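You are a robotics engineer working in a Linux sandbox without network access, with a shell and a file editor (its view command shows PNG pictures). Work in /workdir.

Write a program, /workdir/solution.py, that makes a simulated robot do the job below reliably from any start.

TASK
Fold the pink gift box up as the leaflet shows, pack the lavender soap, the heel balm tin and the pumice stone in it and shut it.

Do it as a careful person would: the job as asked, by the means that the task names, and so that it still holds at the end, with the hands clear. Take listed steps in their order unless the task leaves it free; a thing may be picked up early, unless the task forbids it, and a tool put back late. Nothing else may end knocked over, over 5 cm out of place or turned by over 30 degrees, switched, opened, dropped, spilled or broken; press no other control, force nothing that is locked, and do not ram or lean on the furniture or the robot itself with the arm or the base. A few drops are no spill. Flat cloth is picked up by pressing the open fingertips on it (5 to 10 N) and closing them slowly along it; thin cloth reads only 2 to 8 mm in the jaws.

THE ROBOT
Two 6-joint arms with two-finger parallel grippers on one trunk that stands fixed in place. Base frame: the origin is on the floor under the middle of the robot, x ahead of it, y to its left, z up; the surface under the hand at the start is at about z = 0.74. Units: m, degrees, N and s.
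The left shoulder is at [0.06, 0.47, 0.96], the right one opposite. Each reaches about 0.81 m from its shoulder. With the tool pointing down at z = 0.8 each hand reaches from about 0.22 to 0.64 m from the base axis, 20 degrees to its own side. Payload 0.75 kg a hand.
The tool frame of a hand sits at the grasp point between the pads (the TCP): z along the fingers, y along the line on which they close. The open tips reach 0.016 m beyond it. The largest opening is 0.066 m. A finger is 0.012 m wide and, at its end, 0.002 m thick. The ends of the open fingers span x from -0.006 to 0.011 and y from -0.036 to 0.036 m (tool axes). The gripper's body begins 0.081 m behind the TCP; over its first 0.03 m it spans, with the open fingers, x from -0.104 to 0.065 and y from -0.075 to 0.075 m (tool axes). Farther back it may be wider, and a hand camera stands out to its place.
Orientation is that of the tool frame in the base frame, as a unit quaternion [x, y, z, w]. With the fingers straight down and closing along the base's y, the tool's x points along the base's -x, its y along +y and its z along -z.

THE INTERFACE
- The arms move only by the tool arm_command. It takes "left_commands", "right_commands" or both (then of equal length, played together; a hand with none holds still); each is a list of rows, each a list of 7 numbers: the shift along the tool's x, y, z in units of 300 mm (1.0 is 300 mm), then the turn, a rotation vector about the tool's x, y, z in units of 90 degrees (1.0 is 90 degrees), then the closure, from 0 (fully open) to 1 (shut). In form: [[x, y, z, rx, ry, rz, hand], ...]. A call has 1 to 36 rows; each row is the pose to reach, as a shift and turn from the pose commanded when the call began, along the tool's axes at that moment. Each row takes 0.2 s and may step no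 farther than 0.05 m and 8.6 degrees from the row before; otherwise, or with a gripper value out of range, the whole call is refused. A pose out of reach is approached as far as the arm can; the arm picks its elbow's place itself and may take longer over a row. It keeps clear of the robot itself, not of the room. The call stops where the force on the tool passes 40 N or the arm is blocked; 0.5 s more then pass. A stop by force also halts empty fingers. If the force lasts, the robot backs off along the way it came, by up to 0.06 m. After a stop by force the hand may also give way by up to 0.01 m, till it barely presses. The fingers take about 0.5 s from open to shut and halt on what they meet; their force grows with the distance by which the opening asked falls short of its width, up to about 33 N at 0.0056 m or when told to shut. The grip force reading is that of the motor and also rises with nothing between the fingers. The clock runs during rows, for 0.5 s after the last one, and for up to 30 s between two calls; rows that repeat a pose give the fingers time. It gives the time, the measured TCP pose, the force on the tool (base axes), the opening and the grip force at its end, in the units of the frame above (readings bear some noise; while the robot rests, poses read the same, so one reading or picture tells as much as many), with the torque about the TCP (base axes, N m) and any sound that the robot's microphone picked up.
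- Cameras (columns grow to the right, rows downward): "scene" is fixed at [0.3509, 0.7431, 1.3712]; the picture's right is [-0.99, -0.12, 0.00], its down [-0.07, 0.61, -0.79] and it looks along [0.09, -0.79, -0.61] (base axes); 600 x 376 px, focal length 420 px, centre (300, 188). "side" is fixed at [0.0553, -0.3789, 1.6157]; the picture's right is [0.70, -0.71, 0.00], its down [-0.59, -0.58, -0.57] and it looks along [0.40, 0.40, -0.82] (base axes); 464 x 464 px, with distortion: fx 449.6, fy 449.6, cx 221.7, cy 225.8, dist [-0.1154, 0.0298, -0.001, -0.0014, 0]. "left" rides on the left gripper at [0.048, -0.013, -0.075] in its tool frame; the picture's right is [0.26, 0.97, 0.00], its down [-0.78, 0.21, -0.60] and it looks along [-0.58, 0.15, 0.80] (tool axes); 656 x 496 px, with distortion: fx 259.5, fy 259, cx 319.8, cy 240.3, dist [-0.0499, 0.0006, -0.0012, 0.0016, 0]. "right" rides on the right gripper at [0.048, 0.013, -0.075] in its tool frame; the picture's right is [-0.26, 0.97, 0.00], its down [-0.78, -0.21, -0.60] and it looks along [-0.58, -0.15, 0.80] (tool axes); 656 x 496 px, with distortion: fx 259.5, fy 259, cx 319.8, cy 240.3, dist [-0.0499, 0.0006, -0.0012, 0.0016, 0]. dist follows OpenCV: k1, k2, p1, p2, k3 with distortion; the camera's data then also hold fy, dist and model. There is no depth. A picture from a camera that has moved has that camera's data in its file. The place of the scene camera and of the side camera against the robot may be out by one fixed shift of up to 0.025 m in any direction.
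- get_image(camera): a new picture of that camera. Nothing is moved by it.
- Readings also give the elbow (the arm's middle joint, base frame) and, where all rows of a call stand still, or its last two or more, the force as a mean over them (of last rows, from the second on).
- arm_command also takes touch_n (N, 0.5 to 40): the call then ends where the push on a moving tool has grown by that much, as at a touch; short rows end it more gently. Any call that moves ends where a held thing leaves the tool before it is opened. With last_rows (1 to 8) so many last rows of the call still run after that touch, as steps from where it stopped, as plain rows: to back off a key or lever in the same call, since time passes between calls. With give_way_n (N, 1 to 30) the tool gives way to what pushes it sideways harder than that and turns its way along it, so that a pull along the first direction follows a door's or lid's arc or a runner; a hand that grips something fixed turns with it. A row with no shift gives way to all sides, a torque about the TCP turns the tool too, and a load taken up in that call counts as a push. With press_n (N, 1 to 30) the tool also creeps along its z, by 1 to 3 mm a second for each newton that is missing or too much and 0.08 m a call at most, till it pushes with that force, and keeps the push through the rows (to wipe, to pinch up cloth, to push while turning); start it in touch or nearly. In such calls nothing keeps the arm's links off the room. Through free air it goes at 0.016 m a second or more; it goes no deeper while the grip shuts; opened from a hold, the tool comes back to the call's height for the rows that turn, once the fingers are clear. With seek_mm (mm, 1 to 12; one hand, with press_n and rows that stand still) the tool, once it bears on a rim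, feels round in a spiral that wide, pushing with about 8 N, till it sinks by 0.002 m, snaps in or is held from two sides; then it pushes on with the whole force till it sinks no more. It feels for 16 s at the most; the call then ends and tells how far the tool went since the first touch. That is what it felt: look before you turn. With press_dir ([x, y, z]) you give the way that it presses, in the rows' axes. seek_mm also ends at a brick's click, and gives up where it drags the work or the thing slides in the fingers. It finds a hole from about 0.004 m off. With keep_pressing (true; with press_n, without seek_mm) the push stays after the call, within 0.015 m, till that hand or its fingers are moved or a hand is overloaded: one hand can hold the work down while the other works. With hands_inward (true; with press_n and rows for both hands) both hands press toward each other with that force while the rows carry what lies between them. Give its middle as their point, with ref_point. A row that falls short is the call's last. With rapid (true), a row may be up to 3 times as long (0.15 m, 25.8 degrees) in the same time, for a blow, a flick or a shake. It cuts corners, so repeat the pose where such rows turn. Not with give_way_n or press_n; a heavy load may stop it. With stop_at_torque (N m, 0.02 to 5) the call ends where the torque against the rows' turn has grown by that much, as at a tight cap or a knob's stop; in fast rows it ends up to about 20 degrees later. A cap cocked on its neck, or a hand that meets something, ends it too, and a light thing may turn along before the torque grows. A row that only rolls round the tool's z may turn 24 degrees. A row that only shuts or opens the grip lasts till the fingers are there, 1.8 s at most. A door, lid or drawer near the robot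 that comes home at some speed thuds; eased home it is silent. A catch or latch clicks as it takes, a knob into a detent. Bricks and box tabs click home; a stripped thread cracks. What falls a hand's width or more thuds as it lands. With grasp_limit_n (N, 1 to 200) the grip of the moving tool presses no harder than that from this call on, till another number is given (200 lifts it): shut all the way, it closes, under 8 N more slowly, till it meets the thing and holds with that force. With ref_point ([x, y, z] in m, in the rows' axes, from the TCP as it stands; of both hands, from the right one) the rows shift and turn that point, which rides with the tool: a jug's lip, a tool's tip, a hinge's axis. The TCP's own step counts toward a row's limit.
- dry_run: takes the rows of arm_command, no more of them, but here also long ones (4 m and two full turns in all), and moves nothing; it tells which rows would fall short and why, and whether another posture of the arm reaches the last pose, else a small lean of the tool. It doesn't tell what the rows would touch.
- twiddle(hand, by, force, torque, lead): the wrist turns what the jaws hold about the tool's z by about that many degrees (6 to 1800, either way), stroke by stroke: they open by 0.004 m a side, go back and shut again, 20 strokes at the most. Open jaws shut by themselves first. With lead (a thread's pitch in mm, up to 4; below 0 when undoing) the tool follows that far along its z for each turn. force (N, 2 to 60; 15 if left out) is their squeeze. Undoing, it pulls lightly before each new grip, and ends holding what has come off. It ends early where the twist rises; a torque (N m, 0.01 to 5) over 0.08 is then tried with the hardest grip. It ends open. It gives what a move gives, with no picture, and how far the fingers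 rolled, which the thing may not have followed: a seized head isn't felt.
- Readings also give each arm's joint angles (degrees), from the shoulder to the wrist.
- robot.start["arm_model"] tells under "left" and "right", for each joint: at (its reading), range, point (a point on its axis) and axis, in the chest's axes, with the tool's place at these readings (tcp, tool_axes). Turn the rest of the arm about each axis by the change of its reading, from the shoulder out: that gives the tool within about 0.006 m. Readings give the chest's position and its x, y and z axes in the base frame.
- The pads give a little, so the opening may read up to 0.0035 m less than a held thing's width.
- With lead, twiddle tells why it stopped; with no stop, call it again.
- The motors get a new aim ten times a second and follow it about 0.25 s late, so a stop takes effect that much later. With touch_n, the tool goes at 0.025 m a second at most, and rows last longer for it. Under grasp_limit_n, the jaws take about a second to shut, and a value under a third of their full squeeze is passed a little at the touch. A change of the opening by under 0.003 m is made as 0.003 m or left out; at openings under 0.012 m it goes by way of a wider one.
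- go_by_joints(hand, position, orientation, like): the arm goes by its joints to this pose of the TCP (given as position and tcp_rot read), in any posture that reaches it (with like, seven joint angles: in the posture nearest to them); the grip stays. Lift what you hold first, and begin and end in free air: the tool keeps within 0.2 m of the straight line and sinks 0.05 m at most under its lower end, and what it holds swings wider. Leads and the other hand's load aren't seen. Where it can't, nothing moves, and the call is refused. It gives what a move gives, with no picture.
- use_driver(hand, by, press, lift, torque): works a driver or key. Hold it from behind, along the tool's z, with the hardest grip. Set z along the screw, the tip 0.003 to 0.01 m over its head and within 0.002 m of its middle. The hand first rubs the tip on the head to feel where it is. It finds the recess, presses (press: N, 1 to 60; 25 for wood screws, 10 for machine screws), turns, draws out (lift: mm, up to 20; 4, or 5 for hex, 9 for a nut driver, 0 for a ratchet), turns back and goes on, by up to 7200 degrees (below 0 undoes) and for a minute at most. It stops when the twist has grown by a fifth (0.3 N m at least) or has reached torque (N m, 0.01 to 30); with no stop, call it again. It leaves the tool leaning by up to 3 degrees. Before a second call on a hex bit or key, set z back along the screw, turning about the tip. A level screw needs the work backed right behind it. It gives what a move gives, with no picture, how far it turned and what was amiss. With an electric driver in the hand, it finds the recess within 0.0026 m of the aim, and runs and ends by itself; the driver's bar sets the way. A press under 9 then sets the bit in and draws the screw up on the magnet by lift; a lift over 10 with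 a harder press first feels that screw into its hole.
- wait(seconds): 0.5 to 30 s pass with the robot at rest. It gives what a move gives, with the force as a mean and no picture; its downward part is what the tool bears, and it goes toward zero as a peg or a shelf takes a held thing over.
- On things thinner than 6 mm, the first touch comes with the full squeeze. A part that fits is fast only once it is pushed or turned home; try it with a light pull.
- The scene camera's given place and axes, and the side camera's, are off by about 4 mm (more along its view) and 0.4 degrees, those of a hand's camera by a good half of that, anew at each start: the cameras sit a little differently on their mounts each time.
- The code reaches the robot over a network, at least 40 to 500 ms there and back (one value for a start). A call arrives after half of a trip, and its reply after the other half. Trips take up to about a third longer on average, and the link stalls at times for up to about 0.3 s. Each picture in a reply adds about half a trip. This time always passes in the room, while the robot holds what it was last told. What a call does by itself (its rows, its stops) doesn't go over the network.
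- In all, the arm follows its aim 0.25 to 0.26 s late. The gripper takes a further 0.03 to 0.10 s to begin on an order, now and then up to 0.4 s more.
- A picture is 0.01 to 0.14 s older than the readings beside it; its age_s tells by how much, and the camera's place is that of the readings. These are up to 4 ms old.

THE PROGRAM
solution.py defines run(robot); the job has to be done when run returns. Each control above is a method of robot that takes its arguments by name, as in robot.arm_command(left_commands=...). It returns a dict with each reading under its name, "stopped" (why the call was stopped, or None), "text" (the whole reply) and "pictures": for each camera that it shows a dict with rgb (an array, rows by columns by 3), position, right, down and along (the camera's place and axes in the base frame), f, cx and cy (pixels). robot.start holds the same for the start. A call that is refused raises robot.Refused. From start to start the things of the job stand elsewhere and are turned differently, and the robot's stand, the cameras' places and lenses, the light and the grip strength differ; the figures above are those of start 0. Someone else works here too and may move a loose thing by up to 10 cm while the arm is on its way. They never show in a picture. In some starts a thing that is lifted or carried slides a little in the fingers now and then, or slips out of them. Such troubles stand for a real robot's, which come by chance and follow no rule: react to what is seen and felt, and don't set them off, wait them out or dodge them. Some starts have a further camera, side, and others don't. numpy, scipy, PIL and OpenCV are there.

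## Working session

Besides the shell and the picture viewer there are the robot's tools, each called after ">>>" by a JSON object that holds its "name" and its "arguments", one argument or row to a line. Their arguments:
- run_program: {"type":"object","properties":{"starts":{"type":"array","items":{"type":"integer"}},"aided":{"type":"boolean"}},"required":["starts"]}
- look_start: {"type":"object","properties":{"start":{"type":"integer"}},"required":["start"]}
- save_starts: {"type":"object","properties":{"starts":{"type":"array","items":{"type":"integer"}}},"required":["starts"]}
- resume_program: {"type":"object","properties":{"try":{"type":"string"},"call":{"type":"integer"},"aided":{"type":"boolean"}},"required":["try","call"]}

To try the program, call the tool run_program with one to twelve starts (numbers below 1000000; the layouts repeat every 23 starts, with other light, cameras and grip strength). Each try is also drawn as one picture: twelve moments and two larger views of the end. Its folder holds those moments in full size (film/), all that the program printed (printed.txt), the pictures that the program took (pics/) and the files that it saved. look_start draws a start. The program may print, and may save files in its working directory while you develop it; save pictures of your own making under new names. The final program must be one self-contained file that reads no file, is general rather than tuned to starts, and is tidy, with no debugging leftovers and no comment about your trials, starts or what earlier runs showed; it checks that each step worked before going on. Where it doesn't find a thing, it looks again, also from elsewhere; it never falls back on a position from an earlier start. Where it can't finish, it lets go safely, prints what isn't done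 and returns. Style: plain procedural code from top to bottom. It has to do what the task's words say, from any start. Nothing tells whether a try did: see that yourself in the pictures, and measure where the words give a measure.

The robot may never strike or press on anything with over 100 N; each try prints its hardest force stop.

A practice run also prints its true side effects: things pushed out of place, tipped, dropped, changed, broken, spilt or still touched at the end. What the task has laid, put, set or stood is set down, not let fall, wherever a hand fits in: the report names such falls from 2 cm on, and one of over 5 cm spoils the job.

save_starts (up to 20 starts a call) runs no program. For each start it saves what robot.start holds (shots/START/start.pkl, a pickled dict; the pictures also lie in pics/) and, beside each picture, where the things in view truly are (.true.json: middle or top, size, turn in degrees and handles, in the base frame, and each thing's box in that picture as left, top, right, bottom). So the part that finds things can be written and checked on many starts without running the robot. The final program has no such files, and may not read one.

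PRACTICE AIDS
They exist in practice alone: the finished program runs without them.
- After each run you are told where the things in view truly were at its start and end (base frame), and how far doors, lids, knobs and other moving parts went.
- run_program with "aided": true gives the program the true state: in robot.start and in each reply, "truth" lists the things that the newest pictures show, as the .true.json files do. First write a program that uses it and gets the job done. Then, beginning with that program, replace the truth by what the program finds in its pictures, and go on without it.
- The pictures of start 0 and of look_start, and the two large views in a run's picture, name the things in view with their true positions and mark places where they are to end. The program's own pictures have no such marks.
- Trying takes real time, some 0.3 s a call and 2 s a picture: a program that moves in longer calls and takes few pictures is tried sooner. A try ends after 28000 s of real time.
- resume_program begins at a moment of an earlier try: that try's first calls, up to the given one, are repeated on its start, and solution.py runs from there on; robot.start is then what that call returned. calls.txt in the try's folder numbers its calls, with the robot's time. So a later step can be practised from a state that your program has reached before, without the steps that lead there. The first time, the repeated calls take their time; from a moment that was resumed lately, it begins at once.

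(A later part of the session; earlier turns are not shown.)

```bash
cd /workdir && cat p2_vision.py
```

```text
# ---------------------------------------------------------------- pictures

def picture(camera):
    """A new picture without distortion: its camera's true pose and what its colours show."""
    shot = call('get_image', camera=camera)['pictures'][camera]
    f, centre = shot['f'], np.array([shot['cx'], shot['cy']])
    K = np.array([[f, 0, centre[0]], [0, shot.get('fy', f), centre[1]], [0, 0, 1]])
    rgb = cv2.undistort(np.ascontiguousarray(shot['rgb']), K, np.array(shot.get('dist', [0.0] * 5)), None,
                        np.array([[f, 0, centre[0]], [0, f, centre[1]], [0, 0, 1]]))
    R = Rotation.from_matrix(np.column_stack([shot['right'], shot['down'], shot['along']])).as_matrix()
    t = np.array(shot['position']) * 1000
    pic = dict(camera=camera, f=f, centre=centre, **colours(rgb))
    if camera not in HANDS:
        return dict(pic, R=link['scene'][0] @ R, t=link['scene'][0] @ t + link['scene'][1])
    p0, R0 = read_pose(camera)
    pic.update(joints=joints(camera), seat=(R0.T @ R, R0.T @ (t - p0)))
    return on_hand(pic, arms[camera]['offset'], arms[camera]['mount'])


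def on_hand(pic, offset, mount):
    """Places a hand's picture, for these joint offsets and this shift and turn of its camera."""
    p, R, _ = forward(pic['camera'], pic['joints'] + offset)
    return dict(pic, R=R @ rotation(mount[3:]) @ pic['seat'][0], t=p + R @ (pic['seat'][1] + mount[:3]))


def colours(rgb):
    """Sorts the pixels by colour, with the table as the reference for the camera's colour cast."""
    r, g, b = cv2.split(cv2.GaussianBlur(rgb.astype(np.float32), (0, 0), 0.7) + 8)
    redness, yellowness = np.log(r / g), np.log(g / b)
    table = (redness < -0.18) & (g > 60)
    light = 120.0
    if table.mean() > 0.02:
        redness -= np.clip(np.median(redness[table]) + 0.39, -0.1, 0.15)
        yellowness -= np.clip(np.median(yellowness[table]) - 0.03, -0.1, 0.17)
        light = np.median(g[table])
    pink = (redness > 0.13) & (redness > yellowness * 2 + 0.15) & (yellowness > -0.2 - redness / 8) & (r > 70)
    green = (redness < -0.15) & (yellowness > 0.25)
    teal = (redness < -0.17) & ~green
    purple = (yellowness < -0.18) & ~pink & (b > 70)
    return dict(pink=pink, teal=teal, green=green, purple=purple, glare=(r > 250) & ~teal, dark=g < 0.55 * light,
                contrast=g * (np.exp(redness) - 1), evidence=pink.astype(np.float32) - teal,
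                brightness=np.maximum(r, g))


def project(pic, points):
    q = (points - pic['t']) @ pic['R']
    return pic['f'] * q[..., :2] / np.maximum(q[..., 2:], 10) + pic['centre']


def edge_normals(pic, points, directions):
    along = project(pic, points + directions) - project(pic, points)
    return along[:, ::-1] * [1, -1] / (np.linalg.norm(along, axis=1)[:, None] + 1e-9)


def pick_pixels(layer, uv):
    return cv2.remap(layer.astype(np.float32), uv.astype(np.float32), None, cv2.INTER_LINEAR)


def grid(cell):
    """The places (x, y) of a map of the table."""
    return np.dstack(np.mgrid[0:900:cell, -600:700:cell])


def from_above(pic, layer, cell, height):
    """A layer of a picture laid out on a level map."""
    points = np.insert(grid(cell), 2, height, axis=2)
    return pick_pixels(layer, project(pic, points)) * ((points - pic['t']) @ pic['R'][:, 2] > 10)


# ---------------------------------------------------------------- seeing the box
# A shape is the box's x, y, z, roll, pitch and yaw, followed by the angles of HINGES.

def present_shape():
    x, y, yaw = box['pose']
    return np.array([x, y, TABLE, 0, 0, yaw] + [box['angles'][name] for name in HINGES], float)


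def shape_frame(shape):
    return rotation(np.radians([shape[3], shape[4], 0])) @ turn(Z, shape[5]), shape[:3]


def outline(shape):
    """The outline samples of a shape in the base frame, and their panels' orientations."""
    Rb, tb = shape_frame(shape)
    poses = panel_poses(dict(zip(HINGES, shape[6:]))).values()
    R = np.array([Rb @ R for R, _ in poses])[SAMPLE_PANEL]
    t = np.array([Rb @ t + tb for _, t in poses])[SAMPLE_PANEL]
    return np.einsum('nij,nj->ni', R, SAMPLE_PLACE) + t, R


def silhouette(size, uv):
    mask = np.zeros(size, np.uint8)
    for k in range(len(PANELS)):
        cv2.fillPoly(mask, [np.int32(np.round(uv[SAMPLE_PANEL == k] * 8))], 1, shift=3)
    return mask


def match_edges(pic, points, R, width):
    """Pairs the samples on the silhouette with the pink-to-teal edges within width pixels of them."""
    uv = project(pic, points)
    normal = edge_normals(pic, points, np.einsum('nij,nj->ni', R, SAMPLE_ALONG))
    across = uv[:, None] + np.array([-3.0, 3.0])[:, None] * normal[:, None]
    without_slits = cv2.morphologyEx(silhouette(pic['pink'].shape, uv), cv2.MORPH_CLOSE, np.ones((7, 7), np.uint8))
    inside = pick_pixels(without_slits, across)
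    sense = np.round(inside[:, 0] - inside[:, 1])
    normal = normal * sense[:, None]
    seen = (uv > 4).all(1) & (uv < np.array(pic['pink'].shape[::-1]) - 5).all(1)
    index = np.flatnonzero(SAMPLE_USABLE & (sense != 0) & seen & ((points - pic['t']) @ pic['R'][:, 2] > 40))
    if not len(index):
        return index, uv[index], normal[index], 0, 0
    uv, normal = uv[index], normal[index]
    half_thickness = np.abs(((project(pic, points[index] + R[index, :, 2]) - uv) * normal).sum(1))
    steps = np.arange(-width - 3, width + 3.1, 0.5)
    line = uv[:, None] + (steps + half_thickness[:, None])[..., None] * normal[:, None]
    contrast, card, table = (pick_pixels(layer, line) for layer in
                             (pic['contrast'], pic['pink'] | pic['glare'], pic['teal']))
    drop = contrast[:, 3:-7] - contrast[:, 7:-3]
    merit = drop * (card[:, :-10] > 0.5) * (table[:, 10:] > 0.5) * np.exp(-(steps[5:-5] / width) ** 2 / 2)
    best = np.clip(merit.argmax(1), 1, merit.shape[1] - 2)
    before, peak, after = (drop[np.arange(len(best)), best + k] for k in (-1, 0, 1))
    off = steps[5:-5][best] + np.clip(0.25 * (before - after) / np.minimum(before - 2 * peak + after, -1e-3), -0.5, 0.5)
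    found = merit.max(1) > 8
    fits = found & (np.abs(off) < 2)
    clear = ((card + table)[:, [len(steps) // 2 - 6, len(steps) // 2 + 6]] > 0.5).all(1)
    return index[found], (uv + off[:, None] * normal)[found], normal[found], fits.sum(), (fits | clear).sum()


def refine(pics, shape, spread, widths=(10, 6, 4, 3, 3), play=0.7):
    """Fits a shape to the edges in pictures. Each number may move by about its spread, and each
    picture by play pixels. Also gives how many edge samples fit, and their share of those in view."""
    free = np.flatnonzero(spread)
    prior, shape = shape, shape.copy()
    firmness = np.r_[1 / spread[free], np.full(2 * len(pics), 1 / play)]
    for width in widths:
        points, R = outline(shape)
        nudged = [outline(shape + 0.01 * np.eye(len(shape))[k])[0] for k in free]
        A, b, fitting, visible = [], [], 0, 0
        for n, pic in enumerate(pics):
            index, target, normal, fits, clear = match_edges(pic, points, R, width)
            uv = project(pic, points[index])
            shifts = np.zeros((len(index), 2 * len(pics)))
            shifts[:, 2 * n:2 * n + 2] = normal
            slopes = [((project(pic, other[index]) - uv) * normal).sum(1) * 100 for other in nudged]
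            A.append(np.column_stack(slopes + [shifts]))
            b.append(((target - uv) * normal).sum(1))
            fitting, visible = fitting + fits, visible + clear
        A, b = np.vstack(A), np.concatenate(b)
        pull = np.r_[(prior - shape)[free], np.zeros(2 * len(pics))] * firmness ** 2
        step = np.zeros(len(firmness))
        for scale in (width, width / 2, width / 4):
            weight = 0.5 / (1 + ((A @ step - b) / scale) ** 2)
            step = np.linalg.solve(A.T @ (A * weight[:, None]) + np.diag(firmness ** 2), A.T @ (b * weight) + pull)
        shape[free] += step[:len(free)]
    return shape, fitting, fitting / max(visible, 1)


def search(pics, shape, reach, turns):
    """Slides and turns a shape over the table to where it covers most pink and least table."""
    cell, half = 4, 90
    maps = [from_above(pic, pic['evidence'], cell, TABLE) for pic in pics]
    too_far = np.linalg.norm(grid(cell) - shape[:2], axis=2) > reach
    best, most = shape, -np.inf
    for change in turns:
        trial = shape.copy()
        trial[5] = (shape[5] + change + 180) % 360 - 180
        points, total = outline(trial)[0], 0
        for pic, evidence in zip(pics, maps):
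            rays = points - pic['t']
            shadow = pic['t'] + rays * ((TABLE - pic['t'][2]) / np.minimum(rays[:, 2], -20))[:, None]
            stencil = silhouette((2 * half + 1,) * 2, (shadow - shape[:3])[:, 1::-1] / cell + half)
            total = total + cv2.filter2D(evidence, -1, np.float32(stencil), borderType=cv2.BORDER_CONSTANT)
        total[too_far] = -np.inf
        k = total.argmax()
        if total.flat[k] > most:
            trial[:2] = grid(cell).reshape(-1, 2)[k]
            best, most = trial, total.flat[k]
    return best


def scan(pics, shape, hinge):
    """Swings one hinge to where the shape covers most pink and least table."""
    k, best, most = 6 + HINGES.index(hinge), shape, -np.inf
    for angle in np.r_[shape[k], np.arange(-40 if 'ear' in hinge else 0, 116, 4.0)]:
        trial = shape.copy()
        trial[k] = angle
        points = outline(trial)[0]
        total = sum(pic['evidence'][silhouette(pic['pink'].shape, project(pic, points)) > 0].sum() for pic in pics)
        total -= 5 * abs(angle - shape[k])
        if total > most:
            best, most = trial, total
    return best


def look(*hands, bent=()):
    """Measures the box anew with the scene camera and these hands; bent names the hinges worked on."""
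    pics = [picture(camera) for camera in ('scene', *hands)]
    last = present_shape()
    rigid = np.r_[8, 8, 0, 0, 0, 4, np.zeros(len(HINGES))]
    bent = [name for name in bent if name not in box['locked']]
    springy = [name for name in HINGES if name not in box['locked'] and abs(box['angles'][name]) > 4]
    supple = rigid + np.r_[np.zeros(6), [10 if name in bent else 1.5 * (name in springy) for name in HINGES]]
    fits = []
    for reach in (0, 200):
        shape = search(pics, last, reach, np.arange(-45, 46, 5)) if reach else last
        shape = refine(pics, shape, rigid, (12, 8, 5))[0]
        for hinge in bent:
            shape = scan(pics, shape, hinge)
        fits.append(refine(pics, shape, supple))
        if fits[-1][1] > 40 and fits[-1][2] > 0.85:
            break
    shape, count, share = max(fits, key=lambda fit: fit[1])
    if count < 40 or share < 0.65:
        raise Trouble('the box is not seen clearly')
    box.update(pose=shape[[0, 1, 5]], angles=dict(zip(HINGES, shape[6:])))


def look_before_touching(*hands):
    before = box['pose']
    look(*hands)
    if np.abs(box['pose'] - before).max() > 12:
        raise Trouble('the box has been moved')


def survey(bent=()):
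    """Measures the box from the lookouts, and from other places if it isn't seen well there."""
    park(*HANDS)
    for shift in (None, np.array([-50, 0, 40]), np.array([60, 40, -20])):
        try:
            if shift is not None:
                swing(left=lookout('left', shift), right=lookout('right', shift * [1, -1, 1]))
            return look(*HANDS, bent=bent if shift is None else (*bent, *HINGES))
        except Trouble as trouble:
            print(f'Looking again: {trouble}')
    raise Stuck('the box cannot be made out')


# ---------------------------------------------------------------- calibration

def see_flat(pic, tilt):
    """The pose that the flat blank seems to have in one picture and the edges that fit it, or None."""
    shape = search([pic], present_shape(), 130, np.arange(-12, 13, 3))
    spread = np.r_[30, 30, 25, tilt, tilt, 5, np.zeros(len(HINGES))]
    shape, count, share = refine([pic], shape, spread, (20, 14, 8, 5, 3, 3, 3), play=0.01)
    if count < 30 or share < 0.82:
        return None
    index, target, normal, _, _ = match_edges(pic, *outline(shape), 3)
    return dict(pic=pic, pose=shape_frame(shape), points=SAMPLE_PLACE[index], target=target, normal=normal)


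def find_mount(pics):
    """How far a hand's camera sits from its nominal place, judged by where it sees the open fingers."""
    corners = np.array([[16, 53.2, -20], [10, 33, 16], [-1, 32.8, 16], [-20.9, 39.7, -30]])
    samples = [((a + s * (b - a)) * [1, side, 1], (a - b) * [side, 1, side] / 50)
               for side in (-1, 1) for a, b, count in zip(corners, corners[1:], (10, 4, 10))
               for s in np.linspace(0.15, 0.85, count)]
    points, directions = map(np.array, zip(*samples))
    pic = dict(pics[0], R=pics[0]['seat'][0], t=pics[0]['seat'][1])
    brightness, shift = np.mean([each['brightness'] for each in pics], axis=0), ZERO
    for width in (16, 12, 8, 5, 3):
        uv, normal = project(pic, points - shift), edge_normals(pic, points - shift, directions)
        steps = np.arange(-width - 1, width + 1.1, 0.25)
        profile = pick_pixels(brightness, uv[:, None] + steps[:, None] * normal[:, None])
        target = uv + steps[4:-4][(profile[:, 8:] - profile[:, :-8]).argmax(1)][:, None] * normal
        shift = least_squares(lambda m: np.r_[((project(pic, points - m) - target) * normal).sum(1), m / 2],
                              shift, loss='cauchy', f_scale=width / 4).x
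    return shift


def solve_calibration(views, mounts):
    """Fits the blank's pose and each arm's joint offsets and camera mount to the edges seen.
    Gives each view's misfit in pixels."""
    prior = np.r_[box['pose'], np.ravel([np.r_[np.zeros(6), mounts[hand], ZERO] for hand in HANDS])]
    spread = np.r_[30, 30, 5, np.tile(np.r_[np.radians([0.9, 0.7, 0.8, 2.2, 2.2, 2.2]), [0.4] * 3, [0.004] * 3], 2)]

    def misfits(v):
        own, errors = dict(zip(HANDS, v[3:].reshape(2, 2, 6))), []
        for view in views:
            uv = project(on_hand(view['pic'], *own[view['pic']['camera']]),
                         view['points'] @ turn(Z, v[2]).T + [v[0], v[1], TABLE])
            errors.append(((uv - view['target']) * view['normal']).sum(1))
        return errors

    def costs(u):
        errors = np.concatenate(misfits(prior + u * spread))
        return np.r_[errors / np.sqrt(9 + 4 * np.abs(errors)), u]

    v = prior + least_squares(costs, np.zeros(len(prior)), ftol=1e-4).x * spread
    box['pose'] = v[:3]
    for hand, (offset, mount) in zip(HANDS, v[3:].reshape(2, 2, 6)):
        arms[hand].update(aim=arms[hand]['aim'] + offset - arms[hand]['offset'], offset=offset, mount=mount)
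    return [np.median(np.abs(errors)) for errors in misfits(v)]


def map_table(pics):
    """Notes the edges of the table top."""
    top = np.max([from_above(pic, pic['teal'] & ~pic['dark'], 4, TABLE) for pic in pics], axis=0) > 0.5
    top = cv2.morphologyEx(np.uint8(top), cv2.MORPH_OPEN, np.ones((7, 7)))
    _, labels, stats, _ = cv2.connectedComponentsWithStats(top)
    link['table'] = ConvexHull(grid(4)[(top > 0) & (stats[labels, cv2.CC_STAT_AREA] > 2500)]).equations


def calibrate():
    """Finds the flat blank and uses it as a target to calibrate both arms and the scene camera."""
    box.update(pose=np.array([400.0, 0.0, 0.0]), angles=dict.fromkeys(HINGES, 0.0), locked=[])
    park(*HANDS)
    pics = [picture(camera) for camera in ('scene', *HANDS)]
    box['pose'] = search(pics, present_shape(), 400, np.arange(-180, 180, 5))[[0, 1, 5]]
    views, mounts, misfits, taken = [], dict.fromkeys(HANDS, ZERO), [], []
    for hand, s in (('left', 1), ('right', -1)):
        over, pics = np.array([min(box['pose'][0], 440), np.clip(box['pose'][1], -60, 60), TABLE]), []
        for target in (waypoint(over + [-20, s * 70, 150], lean(20, s * 124, 180 - s * 31)),
                       waypoint(over + [-30, s * 40, 100], lean(22, s * 104, s * 90)),
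                       waypoint(over + [50, s * 90, 130], lean(17, s * 110, s * 100)),
                       waypoint(over + [-10, s * 50, 130], lean(20, s * 110, -s * 110)),
                       waypoint(over + [-90, s * 30, 120], lean(20, s * 120, 180)), lookout(hand)):
            if posture(hand, target['p'], target['R']) is None:
                continue
            swing(**{hand: target})
            pics.append(picture(hand))
            mounts[hand], view = find_mount(pics), see_flat(pics[-1], 4)
            if view:
                views.append(view)
                misfits = solve_calibration(views, mounts)
        if sum(view['pic']['camera'] == hand for view in views) < 3:
            raise Trouble(f'the {hand} camera sees too little of the blank')
        taken += pics
    if max(misfits) > 1.8:
        del views[np.argmax(misfits)]
        if max(solve_calibration(views, mounts)) > 1.8:
            raise Trouble('the views of the blank disagree')
    link['scene'] = (np.eye(3), ZERO)
    view = see_flat(picture('scene'), 0.5)
    if not view:
        raise Trouble('the scene camera sees too little of the blank')
    (Rb, tb), (R, t) = box_frame(), view['pose']
    link['scene'] = (Rb @ R.T, tb - Rb @ R.T @ t)
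    taken = [on_hand(pic, arms[pic['camera']]['offset'], arms[pic['camera']]['mount']) for pic in taken]
    map_table([picture('scene'), *taken])


# ---------------------------------------------------------------- seeing the gifts

GIFTS = {'heel balm tin': dict(size=(50, 50), spot=(-46, -18)),
         'pumice stone': dict(size=(41, 62), spot=(42, -19)),
         'lavender soap': dict(size=(46, 72), spot=(0, 35))}


def find_gifts(pic):
    """name: (x, y, heading of the long side) of each gift that lies in full view in a picture."""
    cell = 2
    on_box = cv2.dilate(silhouette(pic['pink'].shape, project(pic, outline(present_shape())[0])), np.ones((9, 9))) > 0
    unlettered = cv2.morphologyEx(np.uint8(pic['green']), cv2.MORPH_CLOSE, np.ones((11, 11))) > 0
    other = ~(pic['teal'] | pic['pink'] | pic['dark']) | unlettered | pic['purple']
    footprints = np.minimum(*(from_above(pic, other, cell, TABLE + height) for height in (7, 20))) > 0.5
    green, purple, ground = (from_above(pic, layer, cell, TABLE + 16) > 0.5 for layer in
                             (pic['green'], pic['purple'], pic['teal'] | (pic['pink'] | pic['dark']) & on_box))
    disc = cv2.getStructuringElement(cv2.MORPH_ELLIPSE, (5, 5))
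    parted = cv2.morphologyEx(np.uint8(footprints), cv2.MORPH_OPEN, disc)
    joined = cv2.morphologyEx(parted, cv2.MORPH_CLOSE, disc)
    contours = [cv2.findContours(blobs, cv2.RETR_LIST, cv2.CHAIN_APPROX_NONE)[0] for blobs in (parted, joined)]
    gifts = {}
    for contour in (*contours[0], *contours[1]):
        if not 1100 < -cv2.contourArea(contour, oriented=True) * cell ** 2 < 5000:
            continue
        blob = cv2.fillConvexPoly(np.zeros_like(parted), cv2.convexHull(contour), 1)
        ring = cv2.dilate(blob, disc, iterations=4) > cv2.dilate(blob, disc, iterations=2)
        places = grid(cell)[blob > 0]
        axes = np.linalg.eigh(np.cov(places.T))[1]
        name = ('heel balm tin' if green[blob > 0].mean() > 0.3 else
                'lavender soap' if purple[blob > 0].mean() > 0.2 else 'pumice stone')
        misfit = np.abs(np.ptp(places @ axes, axis=0) - GIFTS[name]['size']).max()
        if ground[ring].mean() > 0.5 and misfit < gifts.get(name, (11,))[0]:
            gifts[name] = (misfit, np.r_[places.mean(0), np.degrees(np.arctan2(axes[1, 1], axes[0, 1]))])
    return {name: pose for name, (_, pose) in gifts.items()}
```

```bash
cd /workdir && cat p1_base.py
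```

```text
"""Folds the pink gift box as its leaflet shows, packs the three gifts in it and shuts it.

Lengths are in mm, forces in N and angles in degrees; only joint angles are in radians.
The box frame lies under the middle of the box's floor, with y toward the lid and z up.
"Near" is the side at -x, which faces the robot while the box is worked on.

Card springs back, so each crease is first started by pinning its flap and tipping the
rest of the box, and then bent past its final angle with a fingertip.
"""
import cv2
import numpy as np
from scipy.optimize import least_squares
from scipy.spatial import ConvexHull
from scipy.spatial.transform import Rotation

X, Y, Z = np.eye(3)
ZERO = np.zeros(3)
TABLE = 740.0
HANDS = ('left', 'right')
OPEN = 66.0
TIP = np.array([5.5, 0.0, 16.0])    # middle of the fingertips in the tool frame
JOINTS = [0, 1, 3, 4, 5, 6]         # the joints that move
STIFFNESS = np.array([80, 190, 160, 25, 70, 10]) * 1000.0

link = {}     # the robot, its latest readings, what it has heard and what it has done
arms = {}     # for each hand: its model, calibration and present aim
box = {}      # pose (x, y, yaw) and hinge angles of the box, as last seen


class Trouble(Exception):
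    """A step went wrong and may be tried again."""


class Stuck(Exception):
    """The job cannot be finished."""


# ---------------------------------------------------------------- geometry

def sin(degrees):
    return np.sin(np.radians(degrees))


def cos(degrees):
    return np.cos(np.radians(degrees))


def rotation(vector):
    return cv2.Rodrigues(np.asarray(vector, float))[0]


def rotation_vector(R):
    return Rotation.from_matrix(R).as_rotvec()


def turn(axis, degrees):
    return rotation(axis * np.radians(degrees))


def heading(degrees):
    return np.array([cos(degrees), sin(degrees), 0.0])


def frame(z, y):
    """Tool orientation with the fingers along z that close along y."""
    z = z / np.linalg.norm(z)
    y = y - z * (y @ z)
    y = y / np.linalg.norm(y)
    return np.column_stack([np.cross(y, z), y, z])


def lean(tilt, toward, camera):
    """Tool pointing down, its wrist leaning toward one heading and its camera facing another."""
    return turn(heading(toward + 90), tilt) @ frame(-Z, heading(camera - 90))


def astride(u, tilt, sideways, sense):
    """Tool that closes along u, leaning outward along u by tilt and across it by sideways."""
    z = -sin(tilt) * u - cos(tilt) * Z
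    y = sense * (cos(tilt) * u - sin(tilt) * Z)
    return frame(cos(sideways) * z - sin(sideways) * np.cross(Z, u), y)


def low_corner(R, y=0.0):
    """The lower corner of the fingertip at y, in the tool frame."""
    return np.array([5.5 - 4.5 * np.clip(R[2, 0] * 10, -1, 1), y, 16.0])


def raised(u, angle):
    """Direction and inner normal of a panel that lay along u and is folded up by angle."""
    return cos(angle) * u + sin(angle) * Z, cos(angle) * Z - sin(angle) * u


# ---------------------------------------------------------------- the blank

def both_halves(half):
    return half + [(-x, y) for x, y in reversed(half)]


def cut_panels():
    """name: (parent, point on the hinge, outward direction, outline), all as in the flat blank."""
    panels = {
        'floor': (None, (0, 0), Y, both_halves([(91.5, -76.5), (91.5, 76.5)])),
        'front wall': ('floor', (0, -76.5), -Y, both_halves([(91.5, -124.7), (91.5, -76.5)])),
        'wall top': ('front wall', (0, -124.7), -Y, both_halves([(87, -131.4), (87, -124.7)])),
        'inner wall': ('wall top', (0, -131.4), -Y, both_halves(
            [(34, -177.5), (34, -180.5), (68, -180.5), (68, -177.5), (86.5, -177.5), (87, -131.4)])),
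        'back wall': ('floor', (0, 76.5), Y, both_halves([(91.5, 76.5), (91.5, 124.5)])),
        'lid': ('back wall', (0, 124.5), Y, both_halves([(87, 124.5), (87, 267.4)])),
        'flap': ('lid', (0, 267.4), Y, both_halves([(81.3, 267.4), (71, 307.7)]))}
    for s, side in ((-1, 'near'), (1, 'far')):
        for name, parent, (x, y), u, outline in (
                ('side', 'floor', (91.5, 0), s * X,
                 [(91.5, -73.3), (139.6, -73.3), (139.6, 73.3), (91.5, 73.3)]),
                ('front ear', side + ' side', (117, -73.3), -Y,
                 [(95, -132.3), (127, -132.3), (138, -111.3), (139.5, -73.3), (95, -73.3)]),
                ('back ear', side + ' side', (117, 73.3), Y,
                 [(95, 73.3), (139.5, 73.3), (138, 108.7), (127, 127.7), (95, 127.7)]),
                ('wing', 'lid', (87, 200), s * X,
                 [(87, 129), (100, 135.7), (115, 150.7), (127, 175.7), (127, 245.7), (87, 260.7)])):
            panels[f'{side} {name}'] = (parent, (s * x, y), u, [(s * a, b) for a, b in outline])
    return {name: (parent, np.array([*hinge, 1.5]), u, np.array([(*p, 1.5) for p in outline]))
            for name, (parent, hinge, u, outline) in panels.items()}


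def sample_outlines():
    """Points along all outlines: their panel, place and direction, and which are clear of corners."""
    samples = []
    for k, (_, _, _, outline) in enumerate(PANELS.values()):
        for a, b in zip(outline, np.roll(outline, -1, axis=0)):
            length = np.linalg.norm(b - a)
            for s in np.arange(0, 1 - 1e-9, 1 / np.ceil(length / 6)):
                samples.append((k, a + s * (b - a), (b - a) / length, s > 0))
    return [np.array(column) for column in zip(*samples)]


PANELS = cut_panels()
HINGES = list(PANELS)[1:]
SAMPLE_PANEL, SAMPLE_PLACE, SAMPLE_ALONG, SAMPLE_USABLE = sample_outlines()


def panel_poses(angles):
    """Where each panel is in the box frame, for these hinge angles."""
    poses = {'floor': (np.eye(3), ZERO)}
    for name in HINGES:
        parent, hinge, u, _ = PANELS[name]
        R, t = poses[parent]
        fold = turn(np.array([u[1], -u[0], 0.0]), angles.get(name, 0.0))
        poses[name] = (R @ fold, R @ (hinge - fold @ hinge) + t)
    return poses


def box_frame():
    x, y, yaw = box['pose']
    return turn(Z, yaw), np.array([x, y, TABLE])


def in_box(point):
    R, t = box_frame()
    return R.T @ (point - t)


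def on_table(points, pose):
    """Where points (x, y) of a box with this pose lie in the base frame."""
    return np.asarray(points) @ turn(Z, pose[2])[:2, :2].T + pose[:2]


def from_edge(places):
    """How far places (x, y) lie inside the table's edge."""
    return -(places @ link['table'][:, :2].T + link['table'][:, 2]).max(-1)


# ---------------------------------------------------------------- the arms

def call(name, **arguments):
    try:
        reply = getattr(link['robot'], name)(**arguments)
    except link['robot'].Refused as refusal:
        raise Trouble(f'the robot refused: {refusal}')
    if 'left_position' in reply:
        link['readings'] = reply
    link['clicks'] += sum(line.count('click') for line in reply['text'].split('\n') if 'heard' in line)
    return reply


def connect(robot):
    link.update(robot=robot, readings=robot.start, clicks=0, done=set(), scene=(np.eye(3), ZERO))
    chest = np.array(robot.start['chest position'])
    for hand in HANDS:
        model = robot.start['arm_model'][hand]
        axis = np.array(model['axis'])[JOINTS]
        arms[hand] = dict(
            at=np.radians(model['at'])[JOINTS], limits=np.radians(model['range'])[JOINTS],
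            point=(np.array(model['point'])[JOINTS] + chest) * 1000,
            axis=axis / np.linalg.norm(axis, axis=1)[:, None],
            tcp=(np.array(model['tcp']) + chest) * 1000,
            tool=Rotation.from_matrix(np.array(model['tool_axes']).T).as_matrix(),
            offset=np.zeros(6), mount=np.zeros(6), grip=OPEN, push=ZERO, holding=False, unsure=True)
        arms[hand]['aim'] = joints(hand)


def forward(hand, q):
    """Place, orientation and Jacobian of the tool at these joint angles."""
    arm, R, t, points, axes = arms[hand], np.eye(3), ZERO, [], []
    for point, axis, change in zip(arm['point'], arm['axis'], q - arm['at']):
        points.append(R @ point + t)
        axes.append(R @ axis)
        step = rotation(axis * change)
        R, t = R @ step, t + R @ (point - step @ point)
    p, axes = R @ arm['tcp'] + t, np.array(axes)
    return p, R @ arm['tool'], np.vstack([np.cross(axes, p - np.array(points)).T, axes.T])


def inverse(hand, p, R, q):
    """Joint angles near q for this pose, and whether they reach it."""
    for _ in range(60):
        p1, R1, J = forward(hand, q)
        error = np.r_[p - p1, 200 * rotation_vector(R @ R1.T)]
        if np.linalg.norm(error) < 0.02:
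            break
        J[3:] *= 200
        step = np.linalg.solve(J.T @ J + 10 * np.eye(6), J.T @ error)
        q = np.clip(q + step * min(1, 0.3 / np.abs(step).max()), *arms[hand]['limits'].T)
    return q, np.linalg.norm(error) < 0.5


def softness(hand, q):
    """How far the joints sag under the arm's weight, and how far they trail when they move."""
    _, R, J = forward(hand, q)
    lever = (J[2] + np.cross(J[3:].T, -130 * R[:, 2])[:, 2]) / 100
    return (np.radians([0, 0.24, 0.2, 0.6, 0.7, 0] * lever),
            np.radians([0.22, 0, 0.2, 0.14, 0.18, 0.3] + [0, 0.147, 0.085, 0, 0, 0] * np.abs(lever)))


def shoulder(hand):
    return arms[hand]['point'][1]


def posture(hand, p, R):
    """Joint angles for this pose with the wrist bent downward, or None."""
    dx, dy, _ = p - shoulder(hand)
    swivel = np.arctan2(dy, dx) * np.sign(arms[hand]['axis'][0][2])
    for roll in (0, -2, 2):
        q, reached = inverse(hand, p, R, np.array([swivel, 0.6, 1.3, 0, 1.0, roll]))
        if reached and q[4] > 0:
            return q
    return None


def read_pose(hand):
    readings = link['readings']
    return (np.array(readings[hand + '_position']) * 1000,
            Rotation.from_quat(readings[hand + '_tcp_rot']).as_matrix())


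def joints(hand):
    """Joint angles as the motors read them."""
    coarse = np.radians(link['readings'][hand + '_joint angles'])[JOINTS]
    return inverse(hand, *read_pose(hand), coarse)[0]


def tool(hand):
    """Where the tool truly is."""
    return forward(hand, joints(hand) + arms[hand]['offset'])[:2]


def aimed(hand):
    return forward(hand, arms[hand]['aim'])[:2]


def opening(hand):
    return link['readings'][hand + '_gripper_width'] * 1000


def fingertip(hand, tip=TIP):
    """Where this point of the tool is in the box frame."""
    p, R = tool(hand)
    return in_box(p + R @ tip)


def waypoint(p=None, R=None, by=ZERO, grip=None, push=None, step=25, rows=1):
    """A pose, opening and push (base frame) to go to; what is left out stays as it was."""
    return dict(p=p, R=R, by=by, grip=grip, push=push, step=step, rows=rows)


def at(point, R, tip=TIP, push=None, **more):
    """A waypoint that puts the tool's point tip at a point of the box frame."""
    Rb, tb = box_frame()
    return waypoint(Rb @ (point - R @ tip) + tb, Rb @ R, push=None if push is None else Rb @ push, **more)


def interpolate(hand, way):
    """One pose, opening and push for each row of a way."""
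    p0, R0 = aimed(hand)
    grip0, push0, path = arms[hand]['grip'], arms[hand]['push'], []
    for w in way:
        p, R, grip, push = (old if w[key] is None else w[key]
                            for key, old in (('p', p0), ('R', R0), ('grip', grip0), ('push', push0)))
        p, twist = p + w['by'], rotation_vector(R0.T @ R)
        count = int(np.ceil(max(w['rows'], np.linalg.norm(push - push0) / 7, np.linalg.norm(p - p0) / w['step'],
                                np.degrees(np.linalg.norm(twist)) / 7)))
        for s in np.arange(1, count + 1) / count:
            path.append((p0 + s * (p - p0), R0 @ rotation(s * twist),
                         grip0 + s * (grip - grip0), push0 + s * (push - push0)))
        p0, R0, grip0, push0 = p, R, grip, push
    return path


def compensate(hand, path):
    """The commands that take the soft joints along a path, against sag, friction and the push."""
    arm = arms[hand]
    q, lag, (p0, R0), plan = arm['aim'], arm['lag'], arm['command'], []
    for p, R, grip, push in path:
        q1, reached = inverse(hand, p, R, q)
        if not reached:
            raise Trouble(f'the {hand} hand cannot reach {np.round(p)}')
        sag, friction = softness(hand, q1)
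        lag = lag + (friction * np.sign(q1 - q) - lag) * (1 - np.exp(-np.abs(q1 - q) / np.radians(0.4)))
        q = q1
        strain = forward(hand, q)[2][:3].T @ push / STIFFNESS
        p1, R1, _ = forward(hand, q - arm['offset'] + sag + lag + strain)
        twist = rotation_vector(R0.T @ R1)
        count = 1 + int(max(np.linalg.norm(p1 - p0) / 48, np.degrees(np.linalg.norm(twist)) / 8.3))
        plan += [dict(aim=q, lag=lag, grip=grip, push=push, command=(p0 + s * (p1 - p0), R0 @ rotation(s * twist)))
                 for s in np.arange(1, count + 1) / count]
        p0, R0 = p1, R1
    return plan


def as_row(hand, planned):
    (p0, R0), (p, R) = arms[hand]['command'], planned['command']
    closure = np.clip(1 - planned['grip'] / OPEN, 0, 1)
    return np.r_[R0.T @ (p - p0) / 300, rotation_vector(R0.T @ R) / (np.pi / 2), closure].tolist()


def move(ways):
    """Plays ways for one or both hands. It goes on if card that is not held slides out of the fingers."""
    plans = {hand: compensate(hand, interpolate(hand, ways.get(hand, [waypoint()]))) for hand in HANDS}
    count = max(len(plans[hand]) for hand in ways)
    plans = {hand: (plan + plan[-1:] * count)[:count] for hand, plan in plans.items()}
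    first, stops = 0, 0
    while first < count:
        parts = {hand: plans[hand][first:first + 36] for hand in (HANDS if stops else ways)}
        rows = {hand + '_commands': [as_row(hand, row) for row in part] for hand, part in parts.items()}
        stop = call('arm_command', **rows)['stopped']
        words = (stop or '').replace(':', ' ').split()
        done = min(int(words[words.index('row') + 1]) if 'row' in words else 36, count - first)
        for hand, part in parts.items():
            arms[hand].update(part[done - 1])
            arms[hand]['holding'] &= arms[hand]['grip'] == 0
        first += done
        if not stop:
            continue
        for hand in HANDS:
            q = joints(hand)
            arms[hand].update(command=forward(hand, q + softness(hand, q)[0])[:2], unsure=True)
        first, stops = first - 1, stops + 1
        if 'left the tool' not in stop or stops > 3 or any(arms[hand]['holding'] for hand in ways):
            for hand in HANDS:
                relax(hand)
            raise Trouble(stop)


def go(hand, *way):
    move({hand: way})


def grasp(hand, what, width=2.5, leeway=1.8):
    go(hand, waypoint(grip=0, rows=5), waypoint(rows=2))
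    if abs(opening(hand) - width) > leeway:
        raise Trouble(f'the fingers missed the {what}')
    arms[hand]['holding'] = True


def relax(hand):
    """Aims at where the hand is."""
    arms[hand].update(aim=joints(hand) + arms[hand]['offset'], lag=np.zeros(6), push=ZERO)


def settle(hand, within=2.0, times=2):
    """Nudges a free hand until it is where it is aimed."""
    arm = arms[hand]
    for _ in range(times):
        if np.linalg.norm(tool(hand)[0] - aimed(hand)[0]) < within:
            break
        error, friction = arm['aim'] - joints(hand) - arm['offset'], softness(hand, arm['aim'])[1]
        unstuck = np.where(arm['lag'] * error > 0, arm['lag'], friction * np.tanh(error / np.radians(0.2)))
        arm['lag'] = np.clip(unstuck + 0.6 * error, -friction - 0.01, friction + 0.01)
        go(hand, waypoint())


def swing(**targets):
    """Takes hands through free air to waypoints, joint by joint, so that no wrist winds up."""
    ways = {}
    for hand, target in targets.items():
        q0, q1 = arms[hand]['aim'], posture(hand, target['p'], target['R'])
        if q1 is None:
            raise Trouble(f'the {hand} hand cannot reach {np.round(target["p"])}')
        poses = [forward(hand, q)[:2] for q in np.linspace(q0, q1, 9)]
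        count = sum(max(np.linalg.norm(p1 - p0) / 30, np.degrees(np.linalg.norm(rotation_vector(R0.T @ R1))) / 6.2)
                    for (p0, R0), (p1, R1) in zip(poses, poses[1:]))
        ways[hand] = [waypoint(*forward(hand, q)[:2], grip=target['grip'], push=ZERO, step=40)
                      for q in np.linspace(q0, q1, int(count) + 2)[1:]] + [waypoint()]
    move(ways)


def jump(hand, target):
    """Goes to a waypoint with an absolute command, after which the commanded pose is known exactly."""
    arm = arms[hand]
    q = posture(hand, target['p'], target['R']) - arm['offset']
    sag = softness(hand, q)[0]
    p, R, _ = forward(hand, q + sag)
    call('go_by_joints', hand=hand, position=(p / 1000).tolist(),
         orientation=Rotation.from_matrix(R).as_quat().tolist(), like=np.insert(np.degrees(q), 2, 0).tolist())
    relax(hand)
    arm.update(command=(p, R), lag=q - joints(hand), unsure=False)


def lookout(hand, shift=ZERO):
    """The pose, clear of the other hand's work, from which a hand watches the box."""
    s = 1 if hand == 'left' else -1
    return waypoint(np.array([385, 20 + s * 240, TABLE + 240]) + shift, lean(12, s * 90, 180), grip=OPEN)


def park(*hands):
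    swing(**{hand: lookout(hand) for hand in hands})
    for hand in hands:
        if arms[hand]['unsure']:
            jump(hand, lookout(hand))


def lift(*hands, by=100):
    move({hand: [waypoint(push=ZERO), waypoint(by=by * Z, step=20)] for hand in hands})


def back_off():
    """Lets go of the card and draws both hands back and up."""
    ways = {}
    for hand in HANDS:
        relax(hand)
        p, R = aimed(hand)
        pinching = arms[hand]['grip'] < 1 < opening(hand)
        ways[hand] = [waypoint(grip=min(opening(hand) + 16, OPEN) if pinching else None, rows=4)]
        if p[2] < TABLE + 170:
            back = -40 * R[:, 2]
            ways[hand] += [waypoint(by=back, step=8), waypoint(by=max(TABLE + 150 - (p + back)[2], 0) * Z, step=15)]
    for hand in sorted(HANDS, key=lambda h: -aimed(h)[0][2]):
        try:
            go(hand, *ways[hand])
        except Trouble as trouble:
            print(f'Backing off: {trouble}')
```

```bash
cd /workdir && cat hook.py && cat mk && cat S && cat L && ls runs/052_start131 && ls runs/052_start131/pics | grep png | tr '\n' ' ' && cat runs/052_start131/printed.txt
```

```text
# ================================================================ development hook
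import pickle, time, sys, traceback
np.set_printoptions(linewidth=200, suppress=True, precision=1)
_D = dict(T={}, n=0, step=0, pics=0, looks=[], t0=time.time())
_f = open('log.txt', 'w')
def _log(*a): print(*a, file=_f, flush=True)
def _tn(n): return {'flap': 'lid flap'}.get(n, n.replace('near', 'left').replace('far', 'right').replace('wing', 'lid wing'))
def _sn(n): return ''.join(w[0] for w in n.split()) if ' ' in n else n
def _tpose():
    T = _D['T']
    if 'pink gift box' not in T: return None
    b = T['pink gift box']; return np.array([b['centre'][0] * 1000, b['centre'][1] * 1000, b['yaw']])
def _tang(*names): return ' '.join(f"{_sn(n)}={_D['T'][_tn(n)]['now']:.0f}" for n in names if _tn(n) in _D['T'])
def _caller(): return '/'.join([f.name for f in traceback.extract_stack() if not f.name.startswith(('_', '<')) and f.name not in ('go', 'move', 'call', 'run', 'achieve', 'start_crease', 'stand_up', 'look', 'look_before_touching')][-2:])
_call0, _look0, _achieve0, _picture0, _refine0, _solve0, _gifts0, _move0 = call, look, achieve, picture, refine, solve_calibration, find_gifts, move
def _call(name, **k):
    _D['n'] += 1; rep = _call0(name, **k)
    for t in rep.get('truth', []) or []: _D['T'][t['name'].replace('pink gift box ', '')] = t
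    if rep.get('stopped'): _log('   STOP', _D['n'], _caller(), rep['stopped'][:110])
    for l in rep['text'].split('\n'):
        if 'heard' in l or 'short' in l: _log('   TXT', _D['n'], _caller(), l[:150])
    if name == 'wait' and _D.get('hinges'): _log('   held', _tang(*_D['hinges']))
    return rep
def _move(ways, **k):
    _move0(ways, **k); c = _caller()
    for h in ways:
        e = tool(h)[0] - aimed(h)[0]; F = np.array(link['readings'][h + '_ft_force'])
        _D.setdefault('hist', []).append((h, arms[h]['aim'] - arms[h]['offset'], arms[h]['command'], joints(h), F, arms[h]['push'], arms[h]['lag']))
        if any(v in c for v in VERBOSE): _log('     .', _D['n'], c, h[0], 'tip', fingertip(h), 'err', e, 'F', F, f"w={opening(h):.1f}/{link['readings'][h + '_finger_force']:.0f}", _tang(*_D.get('hinges', [])), _tpose())
def _picture(camera):
    pic = _picture0(camera); _D['pics'] += 1; _D.setdefault('recent', []).append((_D['pics'], camera, pic['R'], pic['t'])); return pic
def _refine(*a, **k):
    r = _refine0(*a, **k); _D['fit'] = r[1:]; return r
def _look(*hands, bent=()):
    _D['recent'] = []; before = present_shape(); ok = False
    try: _look0(*hands, bent=bent); ok = True
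    finally:
        tp, T = _tpose(), _D['T']; truth = {n: T[_tn(n)]['now'] for n in HINGES if _tn(n) in T}
        _D['looks'].append(dict(pics=_D['recent'], before=before, bent=list(bent), after=present_shape(), pose=tp, angles=truth, where=_caller(), ok=ok))
        e = 0 * box['pose'] if tp is None else box['pose'] - tp
        odd = ' '.join(f'{_sn(n)}={angle(n):.0f}' + (f'({truth[n]:.0f})' if n in truth else '') for n in HINGES if n in bent or abs(angle(n) - truth.get(n, angle(n))) > 6)
        if len(hands) == 2 or not ok or np.abs(e).max() > 2.2 or _D['fit'][1] < 0.85:
            _log(f"  {len(_D['looks']) - 1} {_caller().split('/')[-1]}{'' if ok else ' FAILED'}", box['pose'], 'err', e, f"{_D['fit'][0]}/{_D['fit'][1]:.2f}", odd)
def _solve(views, mounts):
    w = _solve0(views, mounts)
    _D['cal'] = f"calib {np.array(w)} err {None if _tpose() is None else box['pose'] - _tpose()} " + ' '.join(f"{np.degrees(arms[h]['offset'])}{arms[h]['mount'][:3]}" for h in HANDS); return w
def _gifts(pic):
    g = _gifts0(pic); T = _D['T']
    _log('   gifts', _D['pics'], pic['camera'], *[f"{n[:4]} {p - np.r_[np.array(T[n]['centre'][:2]) * 1000, p[2] - (p[2] - T[n]['yaw'] + 90) % 180 + 90] if n in T else p}" for n, p in g.items()]); return g
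def _dump():
    pickle.dump(dict(looks=_D['looks'], hist=_D.get('hist'), views=_D.get('views'), arms=arms), open('looks.pkl', 'wb'))
class _End(BaseException): pass
def _achieve(what, place, hinges, *a):
    _D['step'] += 1
    if RESUME and _D['step'] < RESUME[1]: return
    if RESUME and _D['step'] == RESUME[1]:
        s = pickle.load(open(f'/workdir/runs/{RESUME[0]}/s{RESUME[1]}.pkl', 'rb')); arms.update(s['arms']); box.update(s['box']); link.update(s['link']); _D.update(n=s['n'], T=s['T'])
    if _D['step'] > LAST: raise _End
    if 'cal' in _D: _log(_D.pop('cal'))
    pickle.dump(dict(arms=arms, box=box, link={k: v for k, v in link.items() if k != 'robot'}, n=_D['n'], T=_D['T']), open(f"s{_D['step']}.pkl", 'wb')); _dump()
    _log(f"S{_D['step']} call {_D['n']} t={link['readings']['time_s']:.0f} real={time.time() - _D['t0']:.0f} {what}"); _D['hinges'] = hinges + (['near side', 'far side', 'near front ear', 'far front ear'] if 'lock' in what else ['flap', 'near wing', 'far wing'] if 'shut' in what else [])
    if ONCE: a = (lambda done=a[0]: done() or (_ for _ in ()).throw(_End), *a[1:])
    _achieve0(what, place, hinges, *a)
call, look, achieve, picture, refine, solve_calibration, find_gifts, move = _call, _look, _achieve, _picture, _refine, _solve, _gifts, _move
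_print0, _run0 = print, run
def print(*a, **k):
    _print0(*a, **k)
    if 'file' not in k: _print0('!!', *a, file=_f, flush=True)
def run(robot):
    global get_ready
    if RESUME: get_ready = lambda: box.update(angles={}, locked=[])
    for t in robot.start.get('truth', []) or []: _D['T'][t['name'].replace('pink gift box ', '')] = t
    _log('clock', time.strftime('%H:%M:%S'))
    try: _run0(robot)
    except _End: pass
    except Exception: _log(traceback.format_exc())
    _dump(); _log(f"END t={link['readings']['time_s']:.0f} real={time.time() - _D['t0']:.0f}", _tang(*HINGES), *[f"{n[:4]} {in_box(np.array(_D['T'][n]['centre']) * 1000)}" for n in GIFTS if n in _D['T'] and 'pose' in box])
#!/bin/bash
# ./mk [LAST] [RESUME] [VERBOSE] [ONCE]
cd /workdir; cat p1_base.py p2_vision.py p3_ops.py > main.py; python3 -m py_compile main.py
(cat main.py; echo; echo "LAST, RESUME, VERBOSE, ONCE = ${1:-99}, ${2:-None}, ${3:-[]}, ${4:-0}"; cat hook.py) > solution.py; python3 -m py_compile solution.py
#!/bin/bash
# ./S dir step regex [width] : compact view of one step
./L $1 220 "$3" | awk '/^===/{n++} n==1' | awk -v s="^S$2 " '$0 ~ s {p=1; print; next} /^S[0-9]/ {p=0} p' | sed -E "s/ ($3) / /; s/ tip / /; s/ err / /; s/ F / /; s/lock_front|fold_front\///g" | cut -c1-${4:-140}
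#!/bin/bash
# ./L pattern [width] [regex of move lines to show]
for d in $(ls -d /workdir/runs/${1}*); do echo "=== $(basename $d)"; sed 's/  */ /g; s/\[ /[/g; s/ \]/]/g; s/array//g; s/\([0-9]\)\.\([] ]\)/\1\2/g; s/; the commanded pose.*//; s/ (the readings.*//' $d/log.txt | awk -v p="${3:-NONE}" '!/^ \. / || $0 ~ p' | sed -E 's/^ \. ([0-9]+) [a-z_]+\//.\1 /' | cut -c1-${2:-120}; done
calls.txt
film
film.png
pics
printed.txt
solution.py
000_left.png 000_right.png 000_scene.png 000_side.png 004_scene.png 005_left.png 006_right.png 009_left.png 011_left.png 014_left.png 017_left.png 019_left.png 022_left.png 024_right.png 027_right.png 029_right.png 032_right.png 034_right.png 037_right.png 038_scene.png 039_scene.png 040_right.png 041_right.png 042_right.png 044_scene.png 045_left.png 046_right.png 054_scene.png 055_left.png 056_right.png 058_scene.png 059_left.png 060_right.png 069_scene.png 070_left.png 071_right.png 074_scene.png 075_left.png 078_scene.png 079_right.png 094_scene.png 095_left.png 096_right.png 098_scene.png 099_left.png 100_right.png 108_scene.png 109_left.png 110_right.png 112_scene.png 113_left.png 116_scene.png 117_right.png 129_scene.png 130_left.png 131_right.png 133_scene.png 134_right.png 137_scene.png 138_left.png 151_scene.png 152_left.png 153_right.png 155_scene.png 156_left.png 159_scene.png 160_right.png 171_scene.png 172_left.png 173_right.png 175_scene.png 176_left.png 179_scene.png 180_right.png 191_scene.png 192_left.png 193_right.png 195_scene.png 196_left.png 199_scene.png 200_right.png 209_scene.png 210_left.png 211_right.png 213_scene.png 214_left.png 217_scene.png 218_right.png 227_scene.png 228_left.png 229_right.png 231_scene.png 232_left.png 235_scene.png 236_right.png 246_scene.png 247_left.png 248_right.png 250_scene.png 251_left.png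 254_scene.png 255_right.png 264_scene.png 265_left.png 266_right.png Stopped at: folding the near side. Not done: folding the sides, folding the ears, folding the front wall, folding the lid, packing the gifts, shutting the box
```

```bash
cd /workdir && sed -n 150,270p runs/052_start131/calls.txt | cut -c1-150; cat mont.py; python3 mont.py 3 520 runs/052_start131/pics/{171_scene,172_left,173_right,191_scene,192_left,193_right}.png
```

```text
150 268.6 s get_image
151 268.9 s get_image
152 272.0 s arm_command
153 272.2 s get_image
154 272.6 s get_image
155 275.1 s arm_command
156 276.8 s arm_command
157 277.0 s get_image
158 277.4 s get_image
159 281.7 s arm_command
160 283.7 s arm_command
161 284.6 s arm_command
162 290.0 s arm_command
163 290.9 s arm_command
164 297.7 s wait
165 300.3 s arm_command
166 302.6 s arm_command
167 306.8 s arm_command
168 307.0 s get_image
169 307.4 s get_image
170 307.7 s get_image
171 310.9 s arm_command
172 311.1 s get_image
173 311.4 s get_image
174 314.0 s arm_command
175 315.8 s arm_command
176 316.0 s get_image
177 316.3 s get_image
178 320.6 s arm_command
179 322.6 s arm_command
180 326.9 s arm_command
181 333.7 s wait
182 336.3 s arm_command
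183 338.6 s arm_command
184 342.8 s arm_command
185 343.1 s get_image
186 343.4 s get_image
187 343.8 s get_image
188 346.9 s arm_command
189 347.1 s get_image
190 347.5 s get_image
191 350.1 s arm_command
192 351.9 s arm_command
193 352.1 s get_image
194 352.5 s get_image
195 356.9 s arm_command
196 358.8 s arm_command
197 363.2 s arm_command
198 369.9 s wait
199 372.5 s arm_command
200 374.8 s arm_command
201 379.0 s arm_command
202 379.2 s get_image
203 379.6 s get_image
204 379.9 s get_image
205 383.0 s arm_command
206 383.2 s get_image
207 383.6 s get_image
208 386.1 s arm_command
209 387.8 s arm_command
210 388.0 s get_image
211 388.4 s get_image
212 392.6 s arm_command
213 394.5 s arm_command
214 395.4 s arm_command
215 399.7 s arm_command
216 406.4 s wait
217 409.0 s arm_command
218 411.4 s arm_command
219 415.4 s arm_command
220 415.7 s get_image
221 416.1 s get_image
222 416.4 s get_image
223 419.7 s arm_command
224 419.9 s get_image
225 420.3 s get_image
226 422.9 s arm_command
227 424.6 s arm_command
228 424.9 s get_image
229 425.2 s get_image
230 429.4 s arm_command
231 431.3 s arm_command
232 435.7 s arm_command
233 442.4 s wait
234 445.0 s arm_command
235 447.3 s arm_command
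236 451.3 s arm_command
237 451.6 s get_image
238 451.9 s get_image
239 452.3 s get_image
240 454.2 s arm_command
241 455.8 s arm_command
import cv2,glob,numpy as np,sys
def mont(fs,cols=3,w=656,out='/workdir/v/a.png',crop=None):
    ims=[]
    for f in fs:
        im=cv2.imread(f) if isinstance(f,str) else f
        if crop: im=im[crop[1]:crop[3],crop[0]:crop[2]]
        h=int(w*0.756) if crop is None else int(w*im.shape[0]/im.shape[1])
        s=min(w/im.shape[1],h/im.shape[0]); r=cv2.resize(im,None,fx=s,fy=s,interpolation=cv2.INTER_AREA if s<1 else cv2.INTER_CUBIC)
        c=np.zeros((h,w,3),np.uint8); c[:r.shape[0],:r.shape[1]]=r[:h,:w]
        if isinstance(f,str): cv2.putText(c,f.split('/')[-1][:-4],(4,14),0,0.5,(0,255,255),1)
        ims.append(c)
    while len(ims)%cols: ims.append(ims[0]*0)
    cv2.imwrite(out,np.vstack([np.hstack(ims[i:i+cols]) for i in range(0,len(ims),cols)]))
if __name__=='__main__':
    mont(sys.argv[3:],int(sys.argv[1]),int(sys.argv[2]))
```

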